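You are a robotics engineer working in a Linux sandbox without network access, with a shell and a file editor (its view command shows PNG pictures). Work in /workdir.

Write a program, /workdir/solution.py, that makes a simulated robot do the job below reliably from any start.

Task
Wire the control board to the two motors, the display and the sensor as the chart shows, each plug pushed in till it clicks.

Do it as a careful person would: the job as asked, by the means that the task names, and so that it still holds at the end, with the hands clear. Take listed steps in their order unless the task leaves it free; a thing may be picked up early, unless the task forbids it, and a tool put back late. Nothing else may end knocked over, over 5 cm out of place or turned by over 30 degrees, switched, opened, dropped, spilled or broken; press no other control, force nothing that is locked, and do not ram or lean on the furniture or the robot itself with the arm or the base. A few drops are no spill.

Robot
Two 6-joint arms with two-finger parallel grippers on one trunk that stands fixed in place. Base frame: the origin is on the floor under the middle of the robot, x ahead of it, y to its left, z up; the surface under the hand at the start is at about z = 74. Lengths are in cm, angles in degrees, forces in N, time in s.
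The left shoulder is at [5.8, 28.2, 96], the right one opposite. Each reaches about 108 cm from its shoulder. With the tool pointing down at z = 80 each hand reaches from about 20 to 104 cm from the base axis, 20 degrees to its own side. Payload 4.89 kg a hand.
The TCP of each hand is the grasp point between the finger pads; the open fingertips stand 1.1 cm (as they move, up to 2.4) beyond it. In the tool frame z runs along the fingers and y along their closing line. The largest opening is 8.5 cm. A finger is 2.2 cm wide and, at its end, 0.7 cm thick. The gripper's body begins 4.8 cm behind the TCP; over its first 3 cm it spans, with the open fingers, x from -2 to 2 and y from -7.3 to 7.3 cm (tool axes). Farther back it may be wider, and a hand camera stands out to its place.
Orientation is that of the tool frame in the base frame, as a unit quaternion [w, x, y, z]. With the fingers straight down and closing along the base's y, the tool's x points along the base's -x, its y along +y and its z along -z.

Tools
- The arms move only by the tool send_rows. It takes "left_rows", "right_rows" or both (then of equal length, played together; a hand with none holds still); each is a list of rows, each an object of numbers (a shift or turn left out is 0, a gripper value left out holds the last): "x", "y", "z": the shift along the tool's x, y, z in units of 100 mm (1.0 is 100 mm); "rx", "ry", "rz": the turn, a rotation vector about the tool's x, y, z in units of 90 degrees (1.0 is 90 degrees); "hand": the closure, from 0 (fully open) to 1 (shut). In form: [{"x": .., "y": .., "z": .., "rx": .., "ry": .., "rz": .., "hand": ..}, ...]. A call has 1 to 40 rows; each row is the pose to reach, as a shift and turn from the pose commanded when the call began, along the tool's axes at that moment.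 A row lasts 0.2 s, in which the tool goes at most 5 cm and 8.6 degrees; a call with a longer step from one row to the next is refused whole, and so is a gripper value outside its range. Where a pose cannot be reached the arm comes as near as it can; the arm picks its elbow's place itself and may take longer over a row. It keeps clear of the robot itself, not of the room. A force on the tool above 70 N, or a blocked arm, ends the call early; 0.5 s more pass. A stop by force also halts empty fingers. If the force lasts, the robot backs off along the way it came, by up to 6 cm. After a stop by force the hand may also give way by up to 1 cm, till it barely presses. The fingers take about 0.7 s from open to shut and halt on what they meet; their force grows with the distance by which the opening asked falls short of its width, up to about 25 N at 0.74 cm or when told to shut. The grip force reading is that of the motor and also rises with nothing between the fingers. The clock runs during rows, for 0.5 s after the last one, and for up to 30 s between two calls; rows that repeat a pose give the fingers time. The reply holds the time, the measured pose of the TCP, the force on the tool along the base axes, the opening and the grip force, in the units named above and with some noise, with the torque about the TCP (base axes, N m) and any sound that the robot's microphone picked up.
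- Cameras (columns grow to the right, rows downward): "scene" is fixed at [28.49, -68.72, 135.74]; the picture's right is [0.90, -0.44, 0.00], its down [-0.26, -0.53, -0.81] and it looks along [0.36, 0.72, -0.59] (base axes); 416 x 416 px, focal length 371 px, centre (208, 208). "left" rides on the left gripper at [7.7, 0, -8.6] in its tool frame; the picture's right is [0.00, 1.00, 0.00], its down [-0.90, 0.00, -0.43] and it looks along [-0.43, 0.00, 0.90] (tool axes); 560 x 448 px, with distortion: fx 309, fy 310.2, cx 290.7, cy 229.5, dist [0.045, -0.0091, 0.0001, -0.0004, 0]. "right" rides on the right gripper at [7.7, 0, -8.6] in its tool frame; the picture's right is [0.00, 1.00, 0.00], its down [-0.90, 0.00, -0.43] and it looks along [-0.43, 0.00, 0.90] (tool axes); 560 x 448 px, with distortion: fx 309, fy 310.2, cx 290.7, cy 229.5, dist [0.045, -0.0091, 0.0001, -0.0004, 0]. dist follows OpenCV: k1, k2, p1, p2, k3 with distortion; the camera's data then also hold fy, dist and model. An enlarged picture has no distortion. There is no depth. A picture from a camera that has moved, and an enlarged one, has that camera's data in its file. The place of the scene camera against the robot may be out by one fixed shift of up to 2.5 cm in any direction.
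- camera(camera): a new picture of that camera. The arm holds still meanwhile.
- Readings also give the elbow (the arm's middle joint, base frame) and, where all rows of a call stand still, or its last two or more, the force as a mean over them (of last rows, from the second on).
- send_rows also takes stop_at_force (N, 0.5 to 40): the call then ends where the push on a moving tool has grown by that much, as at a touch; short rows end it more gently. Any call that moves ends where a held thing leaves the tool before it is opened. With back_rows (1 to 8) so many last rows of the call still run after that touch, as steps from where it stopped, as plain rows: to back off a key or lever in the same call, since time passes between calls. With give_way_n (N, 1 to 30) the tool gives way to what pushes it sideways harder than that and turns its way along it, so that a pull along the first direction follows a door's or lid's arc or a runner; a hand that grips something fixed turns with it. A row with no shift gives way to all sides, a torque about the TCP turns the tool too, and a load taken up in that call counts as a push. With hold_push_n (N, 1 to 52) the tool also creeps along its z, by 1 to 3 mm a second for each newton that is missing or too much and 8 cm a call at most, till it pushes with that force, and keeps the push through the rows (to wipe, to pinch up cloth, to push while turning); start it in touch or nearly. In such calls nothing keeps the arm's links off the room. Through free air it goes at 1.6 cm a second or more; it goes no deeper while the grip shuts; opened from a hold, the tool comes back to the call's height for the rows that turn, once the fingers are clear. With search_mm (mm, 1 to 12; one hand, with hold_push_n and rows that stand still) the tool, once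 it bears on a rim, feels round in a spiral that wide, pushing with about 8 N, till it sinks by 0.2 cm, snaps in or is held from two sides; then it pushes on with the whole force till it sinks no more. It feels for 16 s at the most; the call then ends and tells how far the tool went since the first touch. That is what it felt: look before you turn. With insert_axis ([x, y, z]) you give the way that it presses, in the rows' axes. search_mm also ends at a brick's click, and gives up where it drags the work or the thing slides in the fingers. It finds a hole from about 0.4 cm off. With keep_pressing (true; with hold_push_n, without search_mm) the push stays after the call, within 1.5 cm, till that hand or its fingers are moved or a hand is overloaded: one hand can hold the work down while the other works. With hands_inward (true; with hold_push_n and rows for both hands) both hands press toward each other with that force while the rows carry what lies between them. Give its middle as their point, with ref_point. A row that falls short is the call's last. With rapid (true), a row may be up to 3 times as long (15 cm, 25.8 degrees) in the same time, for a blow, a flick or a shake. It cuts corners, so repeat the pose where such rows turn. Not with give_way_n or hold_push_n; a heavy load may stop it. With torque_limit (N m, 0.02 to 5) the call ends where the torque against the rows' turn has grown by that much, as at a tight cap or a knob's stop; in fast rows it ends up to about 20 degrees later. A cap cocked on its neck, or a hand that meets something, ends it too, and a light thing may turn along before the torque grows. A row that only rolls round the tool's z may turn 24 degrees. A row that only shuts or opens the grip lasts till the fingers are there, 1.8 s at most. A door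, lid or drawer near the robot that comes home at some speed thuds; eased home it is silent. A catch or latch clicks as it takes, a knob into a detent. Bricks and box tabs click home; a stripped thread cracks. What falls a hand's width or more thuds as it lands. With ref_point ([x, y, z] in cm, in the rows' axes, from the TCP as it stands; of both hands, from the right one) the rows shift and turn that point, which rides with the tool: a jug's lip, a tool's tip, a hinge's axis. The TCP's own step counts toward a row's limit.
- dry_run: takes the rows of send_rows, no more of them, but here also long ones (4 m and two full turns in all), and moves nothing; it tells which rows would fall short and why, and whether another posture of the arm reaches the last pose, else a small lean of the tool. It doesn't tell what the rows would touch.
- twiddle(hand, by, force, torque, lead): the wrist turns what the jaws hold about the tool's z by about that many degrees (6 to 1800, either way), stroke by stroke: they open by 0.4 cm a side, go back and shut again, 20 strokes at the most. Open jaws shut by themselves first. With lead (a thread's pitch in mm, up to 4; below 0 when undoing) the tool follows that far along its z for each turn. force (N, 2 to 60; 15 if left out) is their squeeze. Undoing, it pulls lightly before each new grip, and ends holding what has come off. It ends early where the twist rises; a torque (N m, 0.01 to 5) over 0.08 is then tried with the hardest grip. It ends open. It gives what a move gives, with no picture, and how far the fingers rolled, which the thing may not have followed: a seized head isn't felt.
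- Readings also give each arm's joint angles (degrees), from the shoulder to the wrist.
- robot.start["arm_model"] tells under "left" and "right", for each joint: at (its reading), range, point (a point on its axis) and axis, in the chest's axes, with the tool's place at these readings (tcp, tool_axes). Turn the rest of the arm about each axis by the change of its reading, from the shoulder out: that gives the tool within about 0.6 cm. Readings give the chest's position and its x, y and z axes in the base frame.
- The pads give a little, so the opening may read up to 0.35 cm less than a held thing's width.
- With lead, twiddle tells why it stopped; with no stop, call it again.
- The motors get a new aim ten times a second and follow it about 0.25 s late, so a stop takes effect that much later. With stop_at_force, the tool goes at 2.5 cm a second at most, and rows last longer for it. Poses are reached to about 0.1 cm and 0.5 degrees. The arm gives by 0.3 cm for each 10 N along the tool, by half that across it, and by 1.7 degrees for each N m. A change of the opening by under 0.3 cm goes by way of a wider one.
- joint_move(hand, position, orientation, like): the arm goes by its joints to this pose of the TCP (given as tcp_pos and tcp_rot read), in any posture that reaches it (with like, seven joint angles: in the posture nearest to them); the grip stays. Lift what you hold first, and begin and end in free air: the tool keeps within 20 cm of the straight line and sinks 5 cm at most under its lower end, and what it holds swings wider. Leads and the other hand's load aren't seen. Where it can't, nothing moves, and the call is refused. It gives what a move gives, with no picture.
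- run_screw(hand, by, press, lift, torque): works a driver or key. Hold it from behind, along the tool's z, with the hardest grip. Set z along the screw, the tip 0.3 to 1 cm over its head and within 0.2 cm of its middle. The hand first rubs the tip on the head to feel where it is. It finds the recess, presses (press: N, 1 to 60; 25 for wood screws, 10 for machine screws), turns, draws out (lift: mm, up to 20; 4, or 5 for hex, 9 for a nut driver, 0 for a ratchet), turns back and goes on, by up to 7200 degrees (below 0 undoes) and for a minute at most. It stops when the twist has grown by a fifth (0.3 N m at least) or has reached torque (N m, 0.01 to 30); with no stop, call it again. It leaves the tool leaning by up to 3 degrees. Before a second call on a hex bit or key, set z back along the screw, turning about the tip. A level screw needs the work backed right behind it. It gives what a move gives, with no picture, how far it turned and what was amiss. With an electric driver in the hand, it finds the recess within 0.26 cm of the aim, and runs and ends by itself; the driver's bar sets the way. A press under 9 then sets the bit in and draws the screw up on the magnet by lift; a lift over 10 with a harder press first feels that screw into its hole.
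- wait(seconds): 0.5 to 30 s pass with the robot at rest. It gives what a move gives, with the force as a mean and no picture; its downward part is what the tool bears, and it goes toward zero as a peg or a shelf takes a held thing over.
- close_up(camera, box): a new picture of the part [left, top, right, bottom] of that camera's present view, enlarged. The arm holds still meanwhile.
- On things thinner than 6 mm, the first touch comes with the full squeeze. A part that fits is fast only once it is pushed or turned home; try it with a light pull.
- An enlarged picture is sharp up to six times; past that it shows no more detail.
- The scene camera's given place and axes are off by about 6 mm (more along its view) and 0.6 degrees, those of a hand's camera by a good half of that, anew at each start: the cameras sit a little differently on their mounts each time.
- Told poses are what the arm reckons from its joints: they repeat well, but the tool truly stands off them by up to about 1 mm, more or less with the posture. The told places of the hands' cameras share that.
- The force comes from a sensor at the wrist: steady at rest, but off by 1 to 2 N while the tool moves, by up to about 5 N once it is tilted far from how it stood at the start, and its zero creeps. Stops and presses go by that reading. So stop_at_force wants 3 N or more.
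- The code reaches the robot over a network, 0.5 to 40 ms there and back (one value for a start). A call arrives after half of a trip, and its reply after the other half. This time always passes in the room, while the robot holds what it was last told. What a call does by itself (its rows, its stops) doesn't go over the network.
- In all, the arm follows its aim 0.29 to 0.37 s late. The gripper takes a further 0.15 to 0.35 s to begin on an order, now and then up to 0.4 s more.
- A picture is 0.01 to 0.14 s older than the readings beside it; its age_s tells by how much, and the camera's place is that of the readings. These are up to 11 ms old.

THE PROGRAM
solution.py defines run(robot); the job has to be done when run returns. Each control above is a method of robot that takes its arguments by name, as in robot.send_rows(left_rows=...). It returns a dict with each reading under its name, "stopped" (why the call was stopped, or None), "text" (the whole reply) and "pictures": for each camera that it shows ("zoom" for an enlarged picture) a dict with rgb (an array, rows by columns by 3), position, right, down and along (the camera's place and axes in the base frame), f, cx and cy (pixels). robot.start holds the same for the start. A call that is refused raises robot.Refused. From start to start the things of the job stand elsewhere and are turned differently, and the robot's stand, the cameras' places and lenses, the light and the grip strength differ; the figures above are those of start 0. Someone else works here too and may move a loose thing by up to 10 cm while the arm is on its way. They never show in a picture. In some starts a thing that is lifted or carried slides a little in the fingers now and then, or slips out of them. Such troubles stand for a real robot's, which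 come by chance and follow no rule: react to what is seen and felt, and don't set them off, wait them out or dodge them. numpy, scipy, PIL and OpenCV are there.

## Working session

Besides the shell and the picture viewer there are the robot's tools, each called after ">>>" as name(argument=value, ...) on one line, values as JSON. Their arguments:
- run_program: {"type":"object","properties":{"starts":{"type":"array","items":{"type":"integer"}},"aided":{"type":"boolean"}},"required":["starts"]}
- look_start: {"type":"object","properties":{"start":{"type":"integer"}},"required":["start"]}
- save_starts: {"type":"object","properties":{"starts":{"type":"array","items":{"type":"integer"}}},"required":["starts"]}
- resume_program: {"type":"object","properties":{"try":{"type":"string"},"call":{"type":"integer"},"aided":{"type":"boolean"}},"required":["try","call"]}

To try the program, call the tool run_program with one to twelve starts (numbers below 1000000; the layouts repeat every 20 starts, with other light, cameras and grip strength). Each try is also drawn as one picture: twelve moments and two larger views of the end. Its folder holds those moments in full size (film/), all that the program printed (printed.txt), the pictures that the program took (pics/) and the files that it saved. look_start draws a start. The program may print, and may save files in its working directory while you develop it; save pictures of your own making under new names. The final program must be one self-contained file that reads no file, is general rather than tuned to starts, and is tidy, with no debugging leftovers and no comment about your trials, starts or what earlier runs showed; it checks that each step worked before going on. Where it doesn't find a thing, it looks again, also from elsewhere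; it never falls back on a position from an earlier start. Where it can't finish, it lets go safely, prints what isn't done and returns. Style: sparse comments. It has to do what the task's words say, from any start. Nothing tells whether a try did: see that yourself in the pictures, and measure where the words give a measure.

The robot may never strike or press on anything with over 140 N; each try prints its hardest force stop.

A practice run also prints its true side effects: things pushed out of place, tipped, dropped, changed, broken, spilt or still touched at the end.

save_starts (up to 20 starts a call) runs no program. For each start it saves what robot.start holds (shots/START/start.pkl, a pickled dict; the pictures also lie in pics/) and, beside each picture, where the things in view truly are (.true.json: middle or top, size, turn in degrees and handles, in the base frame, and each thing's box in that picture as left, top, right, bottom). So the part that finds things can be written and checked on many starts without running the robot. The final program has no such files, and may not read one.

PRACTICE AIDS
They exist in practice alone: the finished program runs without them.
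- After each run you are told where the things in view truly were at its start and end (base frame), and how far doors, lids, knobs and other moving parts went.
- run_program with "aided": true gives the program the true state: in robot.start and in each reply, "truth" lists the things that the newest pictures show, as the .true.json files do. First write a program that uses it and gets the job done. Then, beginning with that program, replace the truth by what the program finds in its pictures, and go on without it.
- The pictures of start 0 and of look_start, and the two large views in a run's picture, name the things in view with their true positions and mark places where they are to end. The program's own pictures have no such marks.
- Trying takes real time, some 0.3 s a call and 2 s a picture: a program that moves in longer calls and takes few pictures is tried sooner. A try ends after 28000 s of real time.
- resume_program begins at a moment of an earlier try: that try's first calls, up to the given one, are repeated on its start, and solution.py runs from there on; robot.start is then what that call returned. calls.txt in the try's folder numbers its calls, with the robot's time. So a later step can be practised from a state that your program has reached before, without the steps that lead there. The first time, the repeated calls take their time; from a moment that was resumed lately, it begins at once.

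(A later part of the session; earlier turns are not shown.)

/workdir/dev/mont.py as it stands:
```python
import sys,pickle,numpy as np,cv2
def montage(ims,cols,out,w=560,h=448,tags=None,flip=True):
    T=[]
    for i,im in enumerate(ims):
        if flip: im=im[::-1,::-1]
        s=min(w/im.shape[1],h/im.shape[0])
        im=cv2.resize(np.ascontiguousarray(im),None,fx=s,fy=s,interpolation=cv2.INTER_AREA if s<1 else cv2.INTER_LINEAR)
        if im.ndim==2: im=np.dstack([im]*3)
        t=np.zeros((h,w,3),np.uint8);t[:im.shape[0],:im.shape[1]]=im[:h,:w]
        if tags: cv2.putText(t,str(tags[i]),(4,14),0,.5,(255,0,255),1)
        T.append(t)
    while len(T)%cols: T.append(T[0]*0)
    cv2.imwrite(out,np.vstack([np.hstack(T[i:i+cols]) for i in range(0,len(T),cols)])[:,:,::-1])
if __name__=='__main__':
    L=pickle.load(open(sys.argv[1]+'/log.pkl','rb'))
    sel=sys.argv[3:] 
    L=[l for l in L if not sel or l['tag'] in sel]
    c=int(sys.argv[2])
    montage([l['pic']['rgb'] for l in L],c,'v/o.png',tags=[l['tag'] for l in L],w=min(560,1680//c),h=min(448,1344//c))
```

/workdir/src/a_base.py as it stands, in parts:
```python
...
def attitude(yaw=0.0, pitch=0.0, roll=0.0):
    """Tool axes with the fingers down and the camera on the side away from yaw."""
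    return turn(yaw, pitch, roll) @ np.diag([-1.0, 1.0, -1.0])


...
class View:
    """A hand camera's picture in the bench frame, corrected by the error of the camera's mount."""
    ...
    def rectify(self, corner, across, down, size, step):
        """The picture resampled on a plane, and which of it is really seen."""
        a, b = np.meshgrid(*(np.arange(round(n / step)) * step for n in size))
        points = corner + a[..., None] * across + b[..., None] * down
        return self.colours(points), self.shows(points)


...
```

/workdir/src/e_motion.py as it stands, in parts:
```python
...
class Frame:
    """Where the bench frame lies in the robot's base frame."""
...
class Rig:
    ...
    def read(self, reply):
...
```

>>> run_program(starts=[21,47,55,58])

```text
start 21: the program ran to its end; ended at 959 s after 578 calls; force stops 2, the hardest at 70 N; side effects: none; picture: runs/009_start21/film.png
truly, at the start (base frame, cm): blue lead middle [55.9, -10.2, 74.3]; blue plug middle [68.3, -9.8, 74.7], turned -115.0 degrees; blue plug middle [63.7, -19.8, 74.7], turned -115.0 degrees; red lead middle [61.7, 25.2, 74.3]; red plug middle [72.8, 30.8, 74.7], turned -90.0 degrees; red plug middle [72.8, 19.8, 74.7], turned -90.0 degrees; yellow lead middle [53.6, 6.8, 74.3]; yellow plug middle [65.4, 10.7, 74.7], turned -98.0 degrees; yellow plug middle [63.8, -0.2, 74.7], turned -98.0 degrees; black lead middle [51.6, -32.5, 74.2]; black plug middle [62.0, -25.8, 74.7], turned -84.0 degrees; black plug middle [63.3, -36.7, 74.7], turned -84.0 degrees
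truly, at the end (base frame, cm): blue lead middle [67.0, -10.0, 75.1]; blue plug middle [75.9, 3.4, 76.6], turned -90.0 degrees; blue plug middle [75.9, -23.5, 76.6], turned -90.0 degrees; red lead middle [66.9, 12.5, 75.2]; red plug middle [75.9, 26.0, 76.6], turned -90.0 degrees; red plug middle [75.9, -0.8, 76.6], turned -90.0 degrees; yellow lead middle [66.9, -22.6, 75.2]; yellow plug middle [75.9, -9.2, 76.6], turned -90.0 degrees; black lead middle [66.6, 0.4, 75.1]; black plug middle [75.9, 13.5, 76.6], turned -90.0 degrees; black plug middle [75.4, -13.2, 76.6], turned -95.0 degrees; wiring chart middle [105.7, -12.3, 87.3], turned -90.0 degrees
] 0
Setback: something is in the way at the black plug
t=760 #185 red(-8,40,-1|0.93) red(-8,50,5|0.94) bla(-2,-8,124|0.72) yel0[0.08|0.84] yel1[0.15|0.85] blu0[0.05|0.87] blu1[0.24|0.83] bla1[0.14|0.89]
   next: black [-2. -8.] [-3.  -8.4] 0
Setback: the black plug cannot be made out
t=776 #190 red(-8,40,-0|0.94) red(-8,50,6|0.94) bla(-2,-8,124|0.73) yel0[0.15|0.83] yel1[0.21|0.85] blu0[0.05|0.87] blu1[0.27|0.83] bla1[0.15|0.87]
   next: black [-2. -8.] [-3.  -8.4] 0
Setback: something is in the way at the black plug
t=799 #195 red(-8,39,-0|0.93) red(-8,50,6|0.94) bla(-2,-8,126|0.69) yel0[0.14|0.83] yel1[0.22|0.85] blu0[0.06|0.87] blu1[0.26|0.83] bla1[0.13|0.87]
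   next: black [-2. -8.] [-3.  -8.4] 0
Setback: something is in the way at the black plug
t=821 #200 red(-8,40,-1|0.94) red(-8,50,5|0.93) bla(-2,-8,127|0.71) yel0[0.11|0.83] yel1[0.16|0.85] blu0[0.05|0.87] blu1[0.27|0.83] bla1[0.11|0.86]
   next: black [-2. -8.] [-3.  -8.4] 0
Setback: something is in the way at the black plug
t=844 #205 red(-8,40,0|0.95) red(-8,50,5|0.95) bla(-2,-8,126|0.69) yel0[0.12|0.84] yel1[0.16|0.86] blu0[0.05|0.88] blu1[0.25|0.84] bla1[0.07|0.84]
   next: black [-2. -8.] [-3.  -8.4] 0
Setback: something is in the way at the black plug
t=867 #210 red(-8,40,-1|0.92) red(-8,50,6|0.93) bla(-2,-8,125|0.69) yel0[0.10|0.84] yel1[0.15|0.86] blu0[0.04|0.88] blu1[0.33|0.82] bla1[0.07|0.89]
   next: black [-2. -8.] [-3.  -8.4] 0
Setback: the black plug cannot be made out
t=882 #215 red(-8,40,-1|0.94) red(-8,50,5|0.94) yel0[0.12|0.84] yel1[0.17|0.86] blu0[0.06|0.89] blu1[0.29|0.84] bla0[-0.80|0.51] bla1[0.12|0.82]
   next: red [-8. 40.] [-3.   4.2] 0
   in hand (array([ 0.02, -0.  ,  1.03]), array([0.01, 0.02, 0.04])) aside 0.0008149147
   press 1.34 [-1.1  1.6 -0.2] snap
t=913 #219 red(-15,32,74|0.96) bla(-2,-8,127|0.72) red0[0.30|0.78] yel0[0.14|0.83] yel1[0.15|0.87] blu0[0.05|0.89] blu1[0.26|0.80] bla1[0.11|0.83]
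   next: red [-15.  32.] [-3.1 31. ] 1
   in hand (array([-0.03, -0.01,  5.09]), array([-0.02, -0.04,  0.1 ])) aside 0.0027092695
   press 1.37 [-2.3  1.1  1.9] snap
t=943 #223 bla(-2,-8,124|0.70) red0[0.36|0.77] red1[0.13|0.83] yel0[0.08|0.85] yel1[0.21|0.84] blu0[0.05|0.87] blu1[0.26|0.80] bla1[0.12|0.81]
   next: black [-2. -8.] [-3.  -8.4] 0
Setback: stopped in row 5 (right hand): the force on the tool passed its limit at 70 N (the readings are from after the stop); the commanded pose is now the measured one
Not done: the black lead's right plug is not home.
real 1283 s

start 47: the program ran to its end; ended at 387 s after 246 calls; force stops 0; side effects: none; picture: runs/009_start47/film.png
truly, at the start (base frame, cm): blue lead middle [50.2, -20.6, 74.3]; blue plug middle [60.9, -14.2, 74.7], turned -85.0 degrees; blue plug middle [61.7, -25.2, 74.7], turned -85.0 degrees; red lead middle [44.5, 7.0, 74.4]; red plug middle [55.1, 13.4, 74.7], turned -85.0 degrees; red plug middle [56.0, 2.5, 74.7], turned -85.0 degrees; yellow lead middle [51.3, 3.6, 74.3]; yellow plug middle [62.0, 9.9, 74.7], turned -86.0 degrees; yellow plug middle [62.8, -1.1, 74.7], turned -86.0 degrees; black lead middle [48.1, -42.7, 74.3]; black plug middle [58.9, -36.6, 74.7], turned -87.0 degrees; black plug middle [59.5, -47.6, 74.7], turned -87.0 degrees
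truly, at the end (base frame, cm): blue lead middle [57.0, -15.0, 75.1]; blue plug middle [65.9, -1.6, 76.6], turned -90.0 degrees; blue plug middle [66.0, -28.5, 76.6], turned -90.0 degrees; red lead middle [47.5, 34.1, 74.3]; red plug middle [58.6, 39.2, 74.7], turned -88.0 degrees; red plug middle [58.6, 29.5, 74.7], turned -91.0 degrees; yellow lead middle [56.9, -27.5, 75.3]; yellow plug middle [66.0, -14.2, 76.6], turned -90.0 degrees; yellow plug middle [66.0, -41.0, 76.6], turned -90.0 degrees; black lead middle [56.8, -4.8, 75.2]; black plug middle [65.9, 8.5, 76.6], turned -90.0 degrees; black plug middle [65.8, -18.3, 76.7], turned -91.0 degrees; wiring chart middle [93.8, -11.0, 87.3], turned -90.0 degrees
 press 1.22 [-1.4 -0.7 -0.9] snap
t=250 #58 red(-8,40,0|1.03) red(-8,49,3|1.03) yel(-8,24,-1|0.98) yel(-8,34,6|1.02) bla(-1,-8,110|0.75) blu0[0.14|0.87] blu1[0.29|0.86] bla1[0.10|0.82]
   next: black [-1. -8.] [-3.  -8.4] 0
Setback: stopped in row 5 (right hand): the held thing left the tool; the commanded pose is now the measured one
t=274 #62 red(-8,39,0|1.03) red(-8,49,3|1.03) yel(-8,24,-1|0.97) yel(-8,34,7|1.02) blu0[0.13|0.85] blu1[0.28|0.86] bla0[0.50|0.51] bla1[0.14|0.81]
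   next: yellow [-8. 24.] [ -3.1 -30.9] 0
   in hand (array([-0.08, -0.03,  3.71]), array([-0.07, -0.09,  0.02])) aside -0.01885724
   press 1.28 [-1.2 -0.1  0.3] snap
t=309 #66 red(-8,39,0|1.04) red(-8,49,3|1.03) yel(-18,-3,82|1.02) yel0[0.19|0.84] blu0[0.13|0.88] blu1[0.31|0.87] bla0[0.50|0.51] bla1[0.13|0.83]
   next: yellow [-18.  -3.] [-3.  -4.2] 1
   in hand (array([-0.15, -0.06, -0.1 ]), array([-0.16, -0.17, -0.14])) aside 0.030074358
   press 1.26 [-1.1 -0.9 -1.7] snap
t=340 #70 red(-8,40,0|1.03) red(-8,49,3|1.03) bla(-1,-8,117|0.73) yel0[0.21|0.84] yel1[0.16|0.88] blu0[0.14|0.87] blu1[0.33|0.86] bla1[0.12|0.83]
   next: black [-1. -8.] [-3.  -8.4] 0
Setback: the right hand fell short
Setback: the right hand fell short
Setback: the right hand fell short
Setback: the right hand fell short
Setback: the right hand fell short
Setback: the right hand fell short
Setback: the right hand fell short
Setback: the right hand fell short
Setback: the right hand fell short
Setback: the right hand fell short
Setback: the right hand fell short
Setback: the right hand fell short
Setback: the right hand fell short
Setback: the right hand fell short
Setback: the right hand fell short
Setback: the right hand fell short
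Setback: the right hand fell short
Setback: the right hand fell short
Setback: the right hand fell short
Setback: the right hand fell short
Setback: the right hand fell short
Setback: the right hand fell short
Setback: the right hand fell short
Setback: the right hand fell short
Setback: the right hand fell short
Setback: the right hand fell short
Setback: the right hand fell short
Setback: the right hand fell short
Setback: the right hand fell short
Setback: the right hand fell short
Setback: the right hand fell short
Setback: the right hand fell short
Setback: the right hand fell short
Setback: the right hand fell short
Not done: the black lead's right plug is not home.
Not done: the red lead's right plug is not home.
Not done: the red lead's left plug is not home.
real 564 s

start 55: the program ran to its end; ended at 483 s after 296 calls; force stops 0; side effects: none; picture: runs/009_start55/film.png
truly, at the start (base frame, cm): blue lead middle [59.7, -15.7, 74.7]; blue plug middle [67.9, -6.3, 74.7], turned -68.0 degrees; blue plug middle [71.9, -16.5, 74.7], turned -68.0 degrees; red lead middle [59.7, 19.4, 74.3]; red plug middle [68.7, 27.9, 74.7], turned -73.0 degrees; red plug middle [71.9, 17.4, 74.7], turned -73.0 degrees; yellow lead middle [56.4, 3.1, 74.3]; yellow plug middle [64.9, 12.1, 74.7], turned -70.0 degrees; yellow plug middle [68.7, 1.8, 74.7], turned -70.0 degrees; black lead middle [50.4, -23.3, 74.2]; black plug middle [62.1, -19.2, 74.7], turned -97.0 degrees; black plug middle [60.8, -30.1, 74.7], turned -97.0 degrees
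truly, at the end (base frame, cm): blue lead middle [66.9, -10.5, 75.1]; blue plug middle [75.9, 3.3, 76.6], turned -87.0 degrees; blue plug middle [75.9, -23.5, 76.6], turned -90.0 degrees; red lead middle [66.9, 12.5, 75.2]; red plug middle [75.9, 26.0, 76.6], turned -90.0 degrees; red plug middle [75.9, -0.8, 76.6], turned -90.0 degrees; yellow lead middle [66.9, -22.6, 75.2]; yellow plug middle [75.9, -9.2, 76.6], turned -90.0 degrees; yellow plug middle [75.9, -36.0, 76.6], turned -90.0 degrees; black lead middle [66.7, 0.5, 75.3]; black plug middle [75.9, 13.5, 76.6], turned -90.0 degrees; black plug middle [75.5, -13.2, 76.7], turned -95.0 degrees
 in hand (array([-0.03, -0.02,  0.63]), array([-0.04, -0.04, -0.02])) aside -0.0034657717
   press 1.28 [-1.5 -0.5 -0.4] snap
t=274 #62 red(-8,29,-0|1.01) red(-8,40,6|1.01) yel(-8,14,-1|0.97) yel(-8,24,6|0.96) bla(-8,-46,12|1.03) bla(-8,-36,-2|1.03) blu0[0.09|0.89] blu1[0.34|0.82]
   next: yellow [-8. 14.] [ -3.1 -31. ] 0
   in hand (array([-0.07, -0.02,  0.04]), array([-0.06, -0.07, -0.06])) aside -0.023397446
   press 1.28 [-1.7 -0.4 -0.4] snap
t=306 #66 red(-8,29,-0|1.01) red(-8,40,6|1.01) yel(-17,-3,80|1.02) bla(-8,-46,11|1.04) bla(-8,-36,-2|1.01) yel0[0.17|0.84] blu0[0.07|0.89] blu1[0.37|0.82]
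   next: yellow [-17.  -3.] [-3.  -4.2] 1
   in hand (array([-0.12, -0.03, -0.18]), array([-0.11, -0.13, -0.11])) aside 0.052919507
   press 1.22 [-1.5 -0.6 -0.6] snap
t=337 #70 red(-8,29,-0|1.01) red(-8,40,6|1.02) bla(-8,-46,12|1.03) bla(-8,-36,-2|1.02) yel0[0.13|0.85] yel1[0.14|0.87] blu0[0.06|0.90] blu1[0.34|0.83]
   next: red [-8. 29.] [-3.   4.2] 0
   in hand (array([-0.01,  0.03,  1.08]), array([ 0.02, -0.  ,  0.04])) aside -0.011756778
   press 1.41 [-1.4  0.6 -0.2] snap
t=367 #74 red(-12,31,64|1.02) bla(-8,-46,11|1.04) bla(-8,-36,-2|1.01) red0[0.29|0.87] yel0[0.14|0.84] yel1[0.14|0.86] blu0[0.09|0.89] blu1[0.29|0.81]
   next: red [-12.  31.] [-3. 31.] 1
   in hand (array([-0.02,  0.01,  0.42]), array([-0.01, -0.02, -0.  ])) aside 0.020147562
   press 1.36 [-0.5 -0.2  1.2] snap
t=397 #78 bla(-8,-46,11|1.03) bla(-8,-36,-2|1.01) red0[0.32|0.87] red1[0.24|0.86] yel0[0.17|0.85] yel1[0.16|0.88] blu0[0.14|0.89] blu1[0.34|0.80]
   next: black [ -8. -36.] [-2.9 18.5] 1
   in hand (array([ 0.  , -0.03, -0.47]), array([-0.02, -0.  , -0.03])) aside 0.037255764
   press 1.21 [-1.2  0.3 -0.5] snap
t=430 #82 bla(-17,-10,-68|0.97) red0[0.31|0.88] red1[0.17|0.87] yel0[0.13|0.84] yel1[0.15|0.88] blu0[0.06|0.89] blu1[0.33|0.80] bla1[0.14|0.82]
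   next: black [-17. -10.] [-3.  -8.4] 0
   in hand (array([ 0.02, -0.03,  0.3 ]), array([-0.01,  0.01,  0.  ])) aside 0.017900705
   press 1.22 [-1.2 -0.2  0.4] snap
t=459 #86 bla(-1,-8,116|0.74) red0[0.35|0.87] red1[0.20|0.88] yel0[0.14|0.84] yel1[0.14|0.87] blu0[0.09|0.88] blu1[0.35|0.80] bla1[0.15|0.81]
   next: black [-1. -8.] [-3.  -8.4] 0
Setback: stopped in row 6 (right hand): the held thing left the tool; the commanded pose is now the measured one
t=483 #90  red0[0.34|0.88] red1[0.15|0.87] yel0[0.08|0.84] yel1[0.16|0.89] blu0[0.05|0.89] blu1[0.33|0.80] bla0[-0.63|0.52] bla1[0.17|0.78]
All plugs have clicked home.
real 750 s

start 58: the program ran to its end; ended at 752 s after 480 calls; force stops 0; side effects: none; picture: runs/009_start58/film.png
truly, at the start (base frame, cm): blue lead middle [50.4, 3.0, 74.4]; blue plug middle [62.5, 1.9, 74.7], turned -120.0 degrees; blue plug middle [57.6, -7.1, 74.7], turned -122.0 degrees; red lead middle [54.6, 33.5, 74.3]; red plug middle [64.3, 41.2, 74.7], turned -78.0 degrees; red plug middle [66.6, 30.5, 74.7], turned -78.0 degrees; yellow lead middle [52.0, 14.4, 74.4]; yellow plug middle [60.7, 24.8, 74.7], turned -59.0 degrees; yellow plug middle [62.8, 14.5, 74.7], turned -56.0 degrees; black lead middle [49.8, -27.6, 74.3]; black plug middle [58.4, -18.6, 74.7], turned -70.0 degrees; black plug middle [62.1, -28.9, 74.7], turned -70.0 degrees
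truly, at the end (base frame, cm): blue lead middle [60.8, -1.4, 74.8]; blue plug middle [69.7, 7.3, 74.7], turned -117.0 degrees; blue plug middle [70.9, -13.5, 76.6], turned -90.0 degrees; red lead middle [52.7, 49.2, 74.3]; red plug middle [64.0, 54.7, 74.7], turned -84.0 degrees; red plug middle [63.7, 44.5, 74.7], turned -91.0 degrees; yellow lead middle [58.9, 20.0, 74.3]; yellow plug middle [65.7, 36.3, 74.7], turned -54.0 degrees; yellow plug middle [69.6, 9.8, 74.8], turned -81.0 degrees; black lead middle [49.8, -27.6, 74.3]; black plug middle [58.4, -18.6, 74.7], turned -70.0 degrees; black plug middle [62.1, -28.9, 74.7], turned -70.0 degrees; wiring chart middle [99.7, 5.3, 87.3], turned -93.0 degrees
3|1.00) bla(-10,-34,20|1.02) bla(-14,-24,21|0.99) blu0[0.05|0.90]
   next: blue [-2.  2.] [-3.   8.4] 1
Setback: something is in the way at the blue plug
t=645 #142 red(-8,40,1|0.99) red(-8,50,9|0.99) yel(-2,5,8|0.90) yel(-6,31,36|0.98) blu(-2,2,-24|1.01) bla(-10,-34,19|1.02) bla(-14,-24,20|0.99) blu0[0.05|0.88]
   next: blue [-2.  2.] [-3.   8.4] 1
Setback: something is in the way at the blue plug
t=659 #145 red(-8,40,1|0.99) red(-8,50,8|0.98) yel(-2,5,8|0.91) yel(-6,31,36|0.98) blu(-2,2,-24|1.01) bla(-10,-34,20|1.02) bla(-14,-24,20|0.98) blu0[0.05|0.89]
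   next: blue [-2.  2.] [-3.   8.4] 1
Setback: something is in the way at the blue plug
t=673 #148 red(-8,40,2|0.98) red(-8,50,8|0.99) yel(-2,5,8|0.89) yel(-6,31,36|0.97) blu(-2,2,-23|1.01) bla(-10,-34,20|1.01) bla(-14,-24,20|0.99) blu0[0.09|0.89]
   next: blue [-2.  2.] [-3.   8.4] 1
Setback: something is in the way at the blue plug
t=687 #151 red(-8,40,1|0.99) red(-8,50,8|0.98) yel(-2,5,8|0.91) yel(-6,31,36|0.97) blu(-2,2,-23|1.00) bla(-10,-34,20|1.02) bla(-14,-24,20|0.97) blu0[0.10|0.89]
   next: blue [-2.  2.] [-3.   8.4] 1
Setback: something is in the way at the blue plug
t=701 #154 red(-8,40,1|0.98) red(-8,50,9|0.99) yel(-2,5,8|0.90) yel(-6,31,36|0.98) blu(-2,2,-23|1.01) bla(-10,-34,19|1.01) bla(-14,-24,20|0.98) blu0[0.10|0.88]
   next: blue [-2.  2.] [-3.   8.4] 1
Setback: something is in the way at the blue plug
t=714 #157 red(-8,40,1|0.98) red(-8,50,8|0.98) yel(-2,5,8|0.90) yel(-6,31,36|0.97) blu(-2,2,-23|1.01) bla(-10,-34,20|1.01) bla(-14,-24,20|0.99) blu0[0.10|0.89]
   next: blue [-2.  2.] [-3.   8.4] 1
Setback: something is in the way at the blue plug
t=728 #160 red(-8,40,1|0.99) red(-8,50,8|0.99) yel(-2,5,9|0.91) yel(-6,31,36|0.98) blu(-2,2,-24|1.01) bla(-10,-34,20|1.01) bla(-14,-24,20|0.98) blu0[0.10|0.87]
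   next: blue [-2.  2.] [-3.   8.4] 1
Setback: something is in the way at the blue plug
t=742 #163 red(-8,40,1|0.98) red(-8,50,9|0.98) yel(-2,5,8|0.90) yel(-6,31,36|0.98) blu(-2,2,-23|1.01) bla(-10,-34,20|1.02) bla(-14,-24,20|0.99) blu0[0.10|0.88]
   next: blue [-2.  2.] [-3.   8.4] 1
Setback: something is in the way at the blue plug
Not done: the black lead's right plug is not home.
Not done: the black lead's left plug is not home.
Not done: the blue lead's left plug is not home.
Not done: the red lead's right plug is not home.
Not done: the red lead's left plug is not home.
Not done: the yellow lead's right plug is not home.
Not done: the yellow lead's left plug is not home.
real 1035 s
```

```bash
cd /workdir; cat > dev/lg.py <<'E'
import glob,pickle,sys,time
exec(''.join(open(f).read() for f in sorted(glob.glob('src/[a-f]_*.py'))))
sys.path.insert(0,'dev')
from mont import montage
np.set_printoptions(precision=2,suppress=True,linewidth=200)
def load(run):
    return pickle.load(open(glob.glob('runs/'+run+'/log.pkl')[0],'rb'))
def rgb(l): return cv2.imdecode(l['pic']['rgb'],1)
def mkview(l):
    p=dict(l['pic']);p['rgb']=rgb(l)
    return View(p,Frame(*l['frame']),l['mount'],l['opening'],attitude(*l['pose'][3:]))
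if __name__=='__main__':
    ims=[];tags=[]
    for a in sys.argv[2:]:
        run,idx=a.split(':');L=load(run)
        for i in map(int,idx.split(',')):
            ims.append(rgb(L[i]));tags.append('%s #%d %s t%.0f'%(run,i,L[i]['tag'],L[i]['t']))
    c=int(sys.argv[1])
    montage(ims,c,'v/o.png',w=min(560,1680//c),h=min(448,1344//c),tags=tags)
E
for s in 58 21 47 55; do echo == $s; grep -v "^   in hand\|^   press" runs/009_start$s/printed.txt | cut -c1-210 | head -$([ $s = 58 ] && echo 28 || echo 20); done
```

```text
== 58
frame [71.97  5.   73.94] yaw -0.17 [array([-0.24,  0.25,  0.17,  0.16,  0.11,  0.05]), array([-0.02,  0.19,  0.39,  0.08,  0.27, -0.27])]
[[  0.    -0.03  -0.    -0.03  -0.03  -0.03   0.    -0.03  -0.09]
 [-30.99 -18.52  -8.42  -4.23  -0.01   4.18   8.42  18.56  31.08]
 [  2.6    2.6    2.6    2.6    2.6    2.6    2.6    2.6    2.6 ]]
match [0.96 0.89 0.97 0.97 0.96 0.86 0.97 0.92] [0.07 0.29 0.17 0.37 0.13 0.15 0.1  0.36]
{'red': [4.2, 31.1], 'yellow': [-31.0, -4.2], 'blue': [-18.5, 8.4], 'black': [-8.4, 18.6]}
t=35 #30 red(-5,26,13|0.98) red(-8,36,13|0.99) yel(-9,9,32|0.97) yel(-11,20,30|1.00) blu(-14,-12,-30|1.03) blu(-10,-3,-29|1.01) bla(-10,-34,19|1.02) bla(-14,-24,20|0.97) 
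   next: red [-8. 36.] [-9.  49.6] None
t=58 #33 red(-5,26,-31|0.98) red(-8,50,21|0.99) yel(-9,9,32|0.97) yel(-11,20,31|0.98) blu(-14,-12,-31|1.03) blu(-10,-3,-29|1.02) bla(-10,-34,20|1.03) bla(-14,-24,20|0.98) 
   next: red [-5. 26.] [-9.  39.6] None
t=80 #36 red(-8,40,1|1.00) red(-8,50,8|0.99) yel(-9,9,32|0.97) yel(-11,20,31|0.99) blu(-14,-12,-31|1.03) blu(-9,-3,-29|1.01) bla(-10,-34,19|1.03) bla(-14,-24,20|0.96) 
   next: yellow [-11.  20.] [-9.  34.1] None
t=104 #39 red(-8,40,1|0.98) red(-8,50,9|0.99) yel(-4,11,-21|0.95) yel(-8,34,21|0.97) blu(-19,-3,-62|1.01) blu(-12,3,-72|1.01) bla(-10,-34,19|1.02) bla(-14,-24,20|0.99) 
   next: yellow [-4. 11.] [-9.  24.1] None
t=126 #42 red(-8,40,1|0.99) red(-8,50,8|0.99) yel(-8,24,31|0.98) yel(-9,33,26|0.96) blu(-19,-2,-62|1.01) blu(-12,4,-68|1.01) bla(-10,-34,20|1.02) bla(-14,-24,20|0.98) 
   next: blue [-19.  -2.] [ -3.  -18.5] 0
t=157 #46 red(-8,40,1|0.98) red(-8,50,9|0.98) yel(-11,11,68|0.98) yel(-17,18,59|1.01) blu(-3,2,2|1.00) bla(-10,-34,20|1.03) bla(-14,-24,20|0.97) blu0[0.05|0.87]
   next: yellow [-17.  18.] [-9.  34.1] None
t=181 #49 red(-8,40,2|0.98) red(-8,50,9|0.99) yel(-3,5,7|0.92) yel(-9,30,36|0.97) blu(-3,2,-25|1.03) bla(-10,-34,20|1.03) bla(-14,-24,20|0.98) blu0[0.08|0.89]
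   next: yellow [-9. 30.] [-9.  34.1] None
t=203 #52 red(-8,40,1|0.97) red(-8,50,8|0.99) yel(-2,5,6|0.92) yel(-4,27,15|0.92) blu(-3,3,-25|1.02) bla(-10,-34,19|1.02) bla(-14,-24,20|0.98) blu0[0.05|0.87]
   next: yellow [-4. 27.] [-9.  34.1] None
t=225 #55 red(-8,40,2|0.98) red(-8,50,8|0.99) yel(-2,5,8|0.90) yel(-6,32,32|0.96) blu(-3,3,-26|1.02) bla(-10,-34,19|1.04) bla(-14,-24,20|0.98) blu0[0.05|0.89]
   next: yellow [-2.  5.] [-9.  24.1] None
Setback: something is in the way at the yellow plug
t=239 #58 red(-8,40,1|0.98) red(-8,50,8|0.99) yel(-2,5,7|0.90) yel(-6,32,33|0.96) blu(-3,3,-26|1.01) bla(-10,-34,20|1.01) bla(-14,-24,20|0.99) blu0[0.12|0.88]
   next: blue [-3.  3.] [-3.   8.4] 1
Setback: something is in the way at the blue plug
== 21
frame [76.93 -5.09 73.87] yaw -0.13 [array([ 0.1 ,  0.05,  0.19, -0.41,  0.1 , -0.48]), array([ 0.3 ,  0.12,  0.46,  0.59, -0.13,  0.32])]
[[ -0.06  -0.05  -0.    -0.03  -0.01  -0.    -0.    -0.05  -0.06]
 [-30.99 -18.51  -8.42  -4.21  -0.01   4.21   8.42  18.54  31.04]
 [  2.6    2.6    2.6    2.6    2.6    2.6    2.6    2.6    2.6 ]]
match [0.97 0.96 0.98 0.98 0.98 0.93 0.98 0.92] [0.11 0.42 0.18 0.43 0.14 0.18 0.17 0.37]
{'red': [4.2, 31.0], 'yellow': [-31.0, -4.2], 'blue': [-18.5, 8.4], 'black': [-8.4, 18.5]}
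t=42 #40 red(-4,25,0|0.92) red(-4,36,0|0.88) yel(-13,5,-8|0.95) blu(-13,-15,-23|1.03) blu(-9,-5,-23|1.01) bla(-14,-32,6|1.00) bla(-15,-21,7|0.86) 
t=45 #42 red(-4,25,0|0.95) red(-4,36,0|0.94) yel(-13,5,-7|0.92) blu(-13,-15,-24|1.05) blu(-9,-5,-23|1.03) bla(-14,-32,5|1.01) bla(-15,-21,7|0.90) 
t=48 #44 red(-4,25,0|0.91) red(-4,36,0|0.89) yel(-13,5,-8|0.95) yel(-12,16,-9|0.96) blu(-13,-15,-23|1.02) blu(-9,-5,-22|1.00) bla(-14,-32,8|0.86) bla(-15,-21,8|0.92) 
   next: red [-4. 36.] [-9.  49.5] None
t=70 #47 red(-4,25,-33|0.91) red(-8,50,25|0.94) yel(-13,5,-7|0.95) blu(-13,-15,-23|1.03) blu(-9,-5,-23|1.01) bla(-14,-32,6|1.02) bla(-15,-21,6|0.84) 
t=73 #49 red(-4,25,-33|0.95) yel(-13,5,-7|0.92) blu(-13,-15,-24|1.05) blu(-9,-5,-23|1.03) bla(-14,-32,7|1.01) bla(-15,-21,7|0.91) 
t=76 #51 red(-4,25,-33|0.92) red(-8,50,24|0.95) yel(-13,5,-8|0.95) yel(-12,16,-8|0.95) blu(-13,-15,-23|1.02) blu(-9,-5,-22|1.00) bla(-14,-32,9|0.85) bla(-15,-21,7|0.89) 
   next: red [-4. 25.] [-9.  39.5] None
t=99 #54 red(-8,40,-1|0.92) red(-8,50,5|0.93) yel(-13,5,-8|0.95) blu(-13,-15,-23|1.03) blu(-9,-5,-22|1.01) bla(-14,-32,7|1.00) bla(-15,-21,7|0.86) 
t=102 #56 red(-8,40,0|0.97) yel(-13,5,-7|0.94) blu(-13,-15,-24|1.05) blu(-9,-5,-23|1.03) bla(-14,-32,5|1.00) bla(-15,-21,8|0.91) 
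t=104 #58 red(-8,40,0|0.93) red(-8,50,5|0.93) yel(-13,5,-8|0.94) yel(-12,16,-8|0.96) blu(-13,-15,-22|1.02) blu(-9,-5,-23|1.01) bla(-14,-32,8|0.87) bla(-15,-21,7|0.87) 
   next: yellow [-12.  16.] [-9. 34.] None
t=127 #61 red(-8,40,0|0.95) red(-8,50,5|0.94) yel(-14,8,-58|0.94) yel(-8,34,9|0.94) blu(-13,-15,-23|1.03) blu(-9,-5,-23|1.01) bla(-14,-32,6|1.02) bla(-15,-21,6|0.86) 
   next: yellow [-14.   8.] [-9. 24.] None
== 47
frame [ 67.01 -10.    74.  ] yaw -0.11 [array([-0.17, -0.01,  0.86, -0.34,  0.47, -0.3 ]), array([ 0.04,  0.11,  0.33, -0.29,  0.03,  0.26])]
[[ -0.05  -0.06  -0.    -0.03  -0.04   0.02   0.     0.    -0.02]
 [-30.93 -18.46  -8.39  -4.19   0.01   4.19   8.39  18.49  31.02]
 [  2.6    2.6    2.6    2.6    2.6    2.6    2.6    2.6    2.6 ]]
match [0.98 0.95 0.98 0.96 0.98 0.95 0.98 0.91] [0.07 0.44 0.17 0.36 0.12 0.21 0.08 0.33]
{'red': [4.2, 31.0], 'yellow': [-30.9, -4.2], 'blue': [-18.5, 8.4], 'black': [-8.4, 18.5]}
t=35 #30 red(-11,12,4|1.04) red(-12,23,5|1.00) yel(-4,9,3|1.02) yel(-5,20,5|0.99) blu(-5,-15,6|1.04) blu(-6,-4,2|1.04) bla(-7,-38,3|1.04) bla(-8,-27,4|1.00) 
   next: red [-12.  23.] [-9.  49.5] None
t=59 #33 red(-14,18,-66|1.03) red(-8,49,32|1.03) yel(-4,9,3|1.01) yel(-5,20,0|1.00) blu(-5,-15,6|1.03) blu(-6,-4,3|1.04) bla(-7,-38,3|1.04) bla(-8,-27,4|0.97) 
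   next: red [-14.  18.] [-9.  39.5] None
t=83 #36 red(-8,40,0|1.03) red(-8,49,4|1.02) yel(-4,9,3|1.02) yel(-5,20,0|1.00) blu(-5,-15,5|1.02) blu(-6,-4,7|1.03) bla(-7,-38,3|1.04) bla(-8,-27,4|0.96) 
   next: yellow [-5. 20.] [-9. 34.] None
t=106 #39 red(-8,40,1|1.03) red(-8,49,4|1.03) yel(-6,11,-35|1.01) yel(-8,34,17|1.02) blu(-5,-15,6|1.04) blu(-6,-4,2|1.04) bla(-7,-38,3|1.04) bla(-8,-27,4|0.97) 
   next: yellow [-6. 11.] [-9. 24.] None
t=129 #42 red(-8,39,0|1.04) red(-8,49,3|1.03) yel(-8,24,-0|0.98) yel(-8,34,6|1.03) blu(-5,-15,6|1.03) blu(-6,-4,2|1.03) bla(-7,-38,3|1.05) bla(-8,-27,4|0.97) 
   next: blue [-6. -4.] [-3.   8.4] 1
t=158 #46 red(-8,39,0|1.04) red(-8,49,3|1.03) yel(-8,24,-1|0.97) yel(-8,34,7|1.02) blu(-5,-15,-32|1.03) bla(-7,-38,3|1.04) bla(-8,-27,4|0.97) blu1[0.25|0.86]
   next: blue [ -5. -15.] [ -3.1 -18.5] 0
t=186 #50 red(-8,40,1|1.03) red(-8,49,3|1.03) yel(-8,24,-1|0.98) yel(-8,34,6|1.02) bla(-7,-38,3|1.05) bla(-8,-27,4|0.96) blu0[0.13|0.87] blu1[0.26|0.87]
   next: black [ -8. -27.] [-3.  18.5] 1
== 55
frame [76.93 -4.95 73.89] yaw 0.06 [array([-0.16, -0.25, -0.31, -0.21, -0.25, -0.35]), array([ 0.59, -0.05, -0.26,  0.04, -0.  , -0.22])]
[[ -0.09  -0.09  -0.    -0.01  -0.01  -0.01   0.     0.06   0.05]
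 [-30.95 -18.46  -8.39  -4.21  -0.01   4.19   8.39  18.48  30.97]
 [  2.6    2.6    2.6    2.6    2.6    2.6    2.6    2.6    2.6 ]]
match [0.98 0.96 0.97 0.95 0.98 0.92 0.97 0.95] [0.07 0.43 0.15 0.42 0.12 0.21 0.08 0.43]
{'red': [4.2, 31.0], 'yellow': [-31.0, -4.2], 'blue': [-18.5, 8.4], 'black': [-8.4, 18.5]}
t=36 #30 red(-5,22,17|1.02) red(-8,33,17|1.00) yel(-8,7,19|0.98) yel(-12,17,19|1.01) blu(-5,-12,22|1.01) blu(-9,-1,22|1.02) bla(-16,-25,-5|0.82) bla(-15,-14,-5|0.93) 
   next: black [-16. -25.] [ -9.  -46.5] None
t=58 #33 red(-5,22,17|1.02) red(-8,33,17|1.01) yel(-8,7,18|0.98) yel(-12,17,19|1.01) blu(-5,-11,26|1.01) blu(-9,-1,23|1.03) bla(-8,-47,-29|1.03) bla(-16,-15,69|0.92) 
   next: black [-16. -15.] [ -9.  -36.5] None
t=82 #36 red(-5,22,16|1.02) red(-8,33,17|0.99) yel(-8,7,19|0.97) yel(-12,17,20|1.00) blu(-8,-20,71|1.03) blu(-17,-18,68|1.03) bla(-8,-46,-6|1.04) bla(-8,-36,3|1.03) 
   next: red [-8. 33.] [-9.  39.4] None
t=103 #39 red(-5,23,-10|1.02) red(-8,40,10|0.99) yel(-8,7,19|0.97) yel(-12,17,20|0.98) blu(-8,-20,71|1.03) blu(-17,-18,68|1.03) bla(-8,-46,-5|1.04) bla(-8,-36,3|1.03) 
   next: red [-5. 23.] [-9.  29.4] None
t=124 #42 red(-8,29,0|0.99) red(-8,40,6|0.99) yel(-8,7,19|0.97) yel(-12,17,20|0.96) blu(-8,-20,72|1.02) blu(-17,-18,67|1.03) bla(-8,-46,-5|1.03) bla(-8,-36,3|1.02) 
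   next: yellow [-12.  17.] [-9.  23.9] None
t=145 #45 red(-8,29,-0|0.97) red(-8,40,6|0.97) yel(-8,7,-15|0.97) yel(-8,24,-1|0.93) blu(-8,-20,71|1.03) blu(-17,-18,68|1.03) bla(-8,-46,-6|1.05) bla(-8,-36,3|1.03) 
   next: yellow [-8.  7.] [-9.  13.9] None
t=166 #48 red(-8,29,0|1.02) red(-8,40,7|1.01) yel(-8,14,-2|0.98) yel(-8,24,6|0.97) blu(-8,-20,71|1.03) blu(-17,-18,68|1.03) bla(-8,-46,-5|1.04) bla(-8,-36,3|1.02) 
   next: blue [-17. -18.] [-3.   8.4] 1
```

```bash
cd /workdir; python dev/lg.py 3 '009*58:28,37,39,43,46,52' '009*55:28,32,34'; cp v/o.png v/o1.png; python dev/lg.py 3 '009*21:38,39,42' '009*47:57,61,69'; python - <<'E'
exec(open('/workdir/dev/lg.py').read().split("if __name__")[0])
L=load('009*47'); print([(i,l['tag'],l['side'][0],l['pose'][3].round()) for i,l in enumerate(L)][66:])
E
tail -n +240 runs/009_start47/calls.txt | cut -c1-200 | head -8; sed -n 205,213p runs/009_start47/calls.txt | cut -c1-250
```

```text
[(66, 'pick', 'r', np.float64(82.0)), (67, 'line_up', 'r', np.float64(-0.0)), (68, 'survey', 'l', np.float64(0.0)), (69, 'survey', 'r', np.float64(-0.0)), (70, 'pick', 'r', np.float64(117.0))]
240 382.1 s send_rows
241 383.0 s send_rows
242 383.9 s send_rows
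243 384.8 s send_rows
244 385.7 s send_rows
245 386.6 s send_rows
246 387.5 s send_rows
205 336.0 s send_rows
206 337.1 s send_rows
207 340.2 s send_rows
208 340.2 s camera
209 340.2 s camera
210 346.5 s send_rows
211 346.5 s camera
212 354.6 s send_rows
213 357.7 s send_rows
```

View /workdir/v/o1.png

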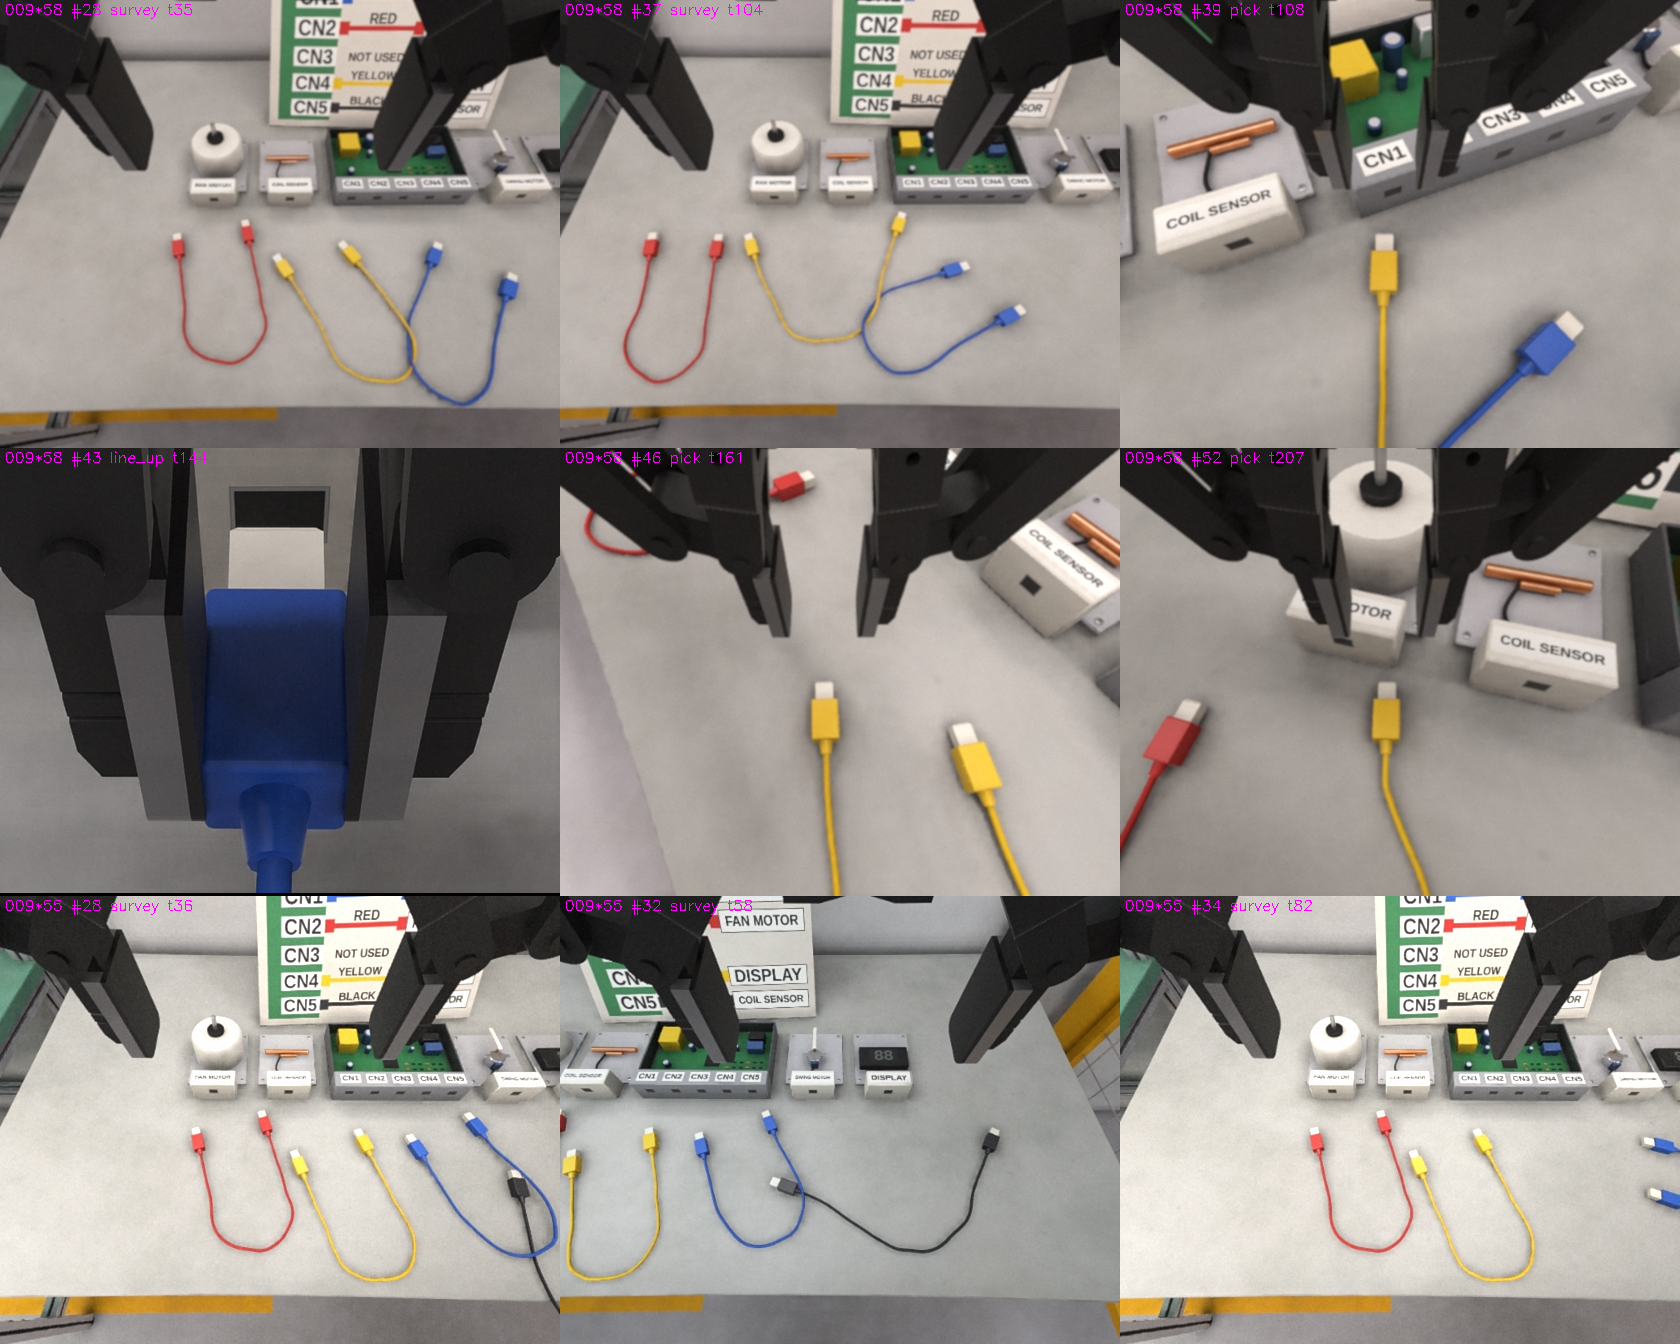

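View /workdir/v/o.png

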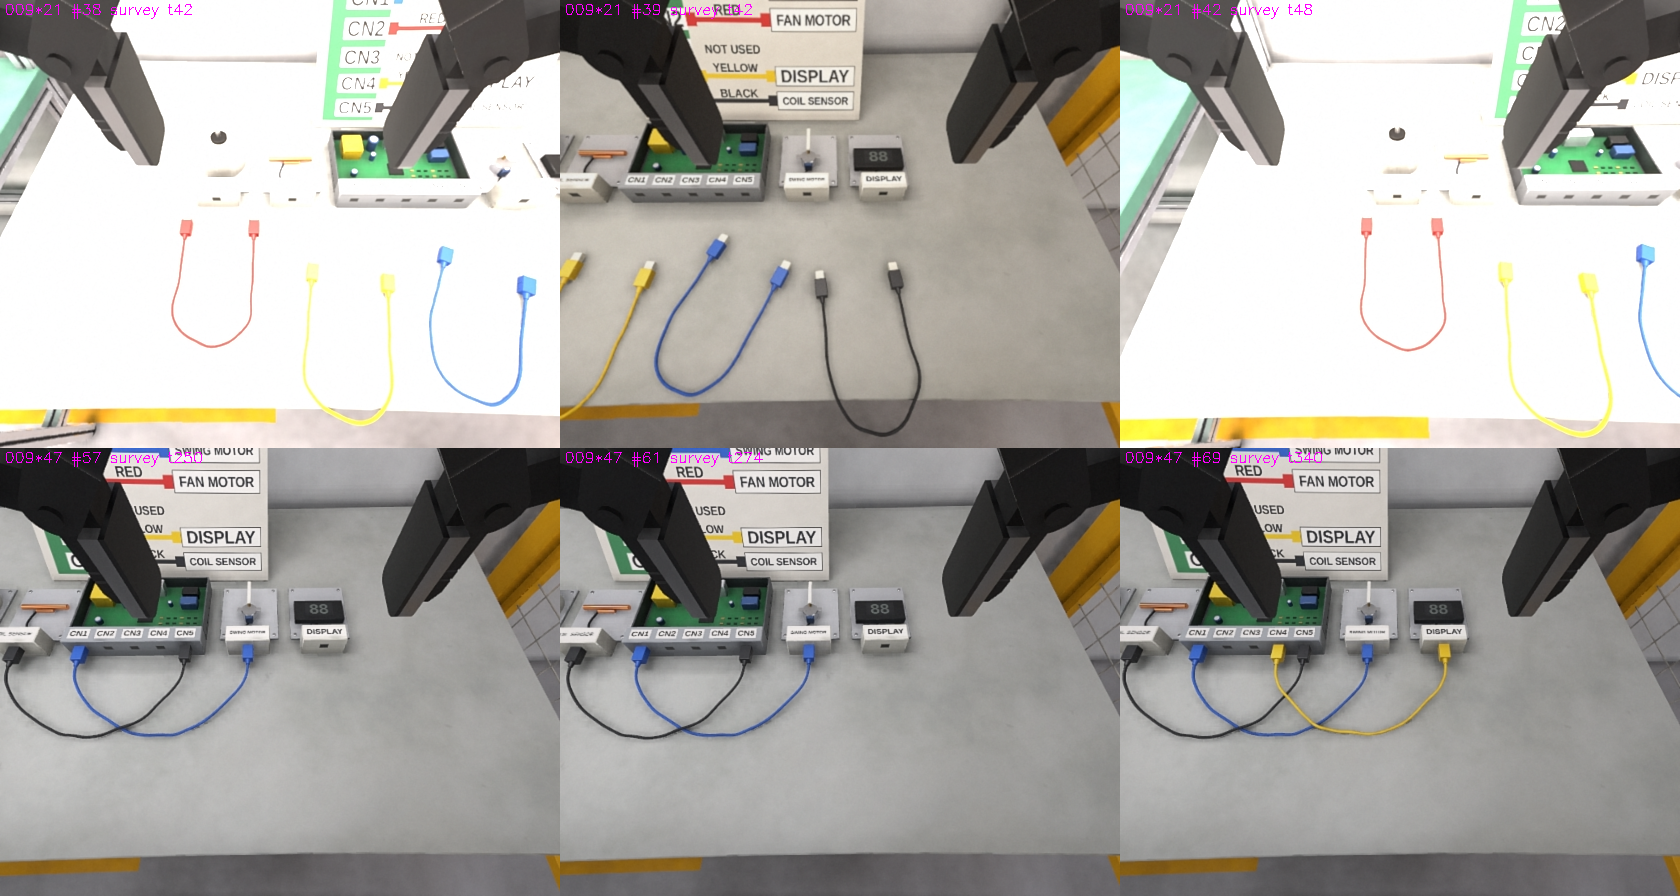

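```bash
cd /workdir; cat > dev/top.py <<'E'
exec(open('/workdir/dev/lg.py').read().split("if __name__")[0])
# usage: top.py run n0,n1,... (survey numbers) [ylo yhi] [cols]
L=load(sys.argv[1]); S=[i for i,l in enumerate(L) if l['tag']=='survey' and l['side']=='left']
ylo,yhi=(float(sys.argv[3]),float(sys.argv[4])) if len(sys.argv)>4 else (-58,58)
cols=int(sys.argv[5]) if len(sys.argv)>5 else 2
step=(yhi-ylo)/(1680/cols)
ims=[];tags=[]
for n in map(int,sys.argv[2].split(',')):
    if n>=len(S): break
    i=S[n]; out=[]
    for l in L[i:i+2]:
        im,_=mkview(l).rectify(np.array([4,yhi,0.3]),-Y,-X,(yhi-ylo,38),step); out.append(im)
    k=int(np.clip(yhi/step,0,out[0].shape[1])); out[0][:,k:]=out[1][:,k:]
    ims.append(out[0].astype(np.uint8));tags.append('%d #%d t%.0f'%(n,i,L[i]['t']))
montage(ims,cols,'v/o.png',w=ims[0].shape[1],h=ims[0].shape[0],tags=tags,flip=False)
E
python dev/top.py '009*58' 0,3,4,5,6,7 -20 38 3
```

```text
(no output)
```

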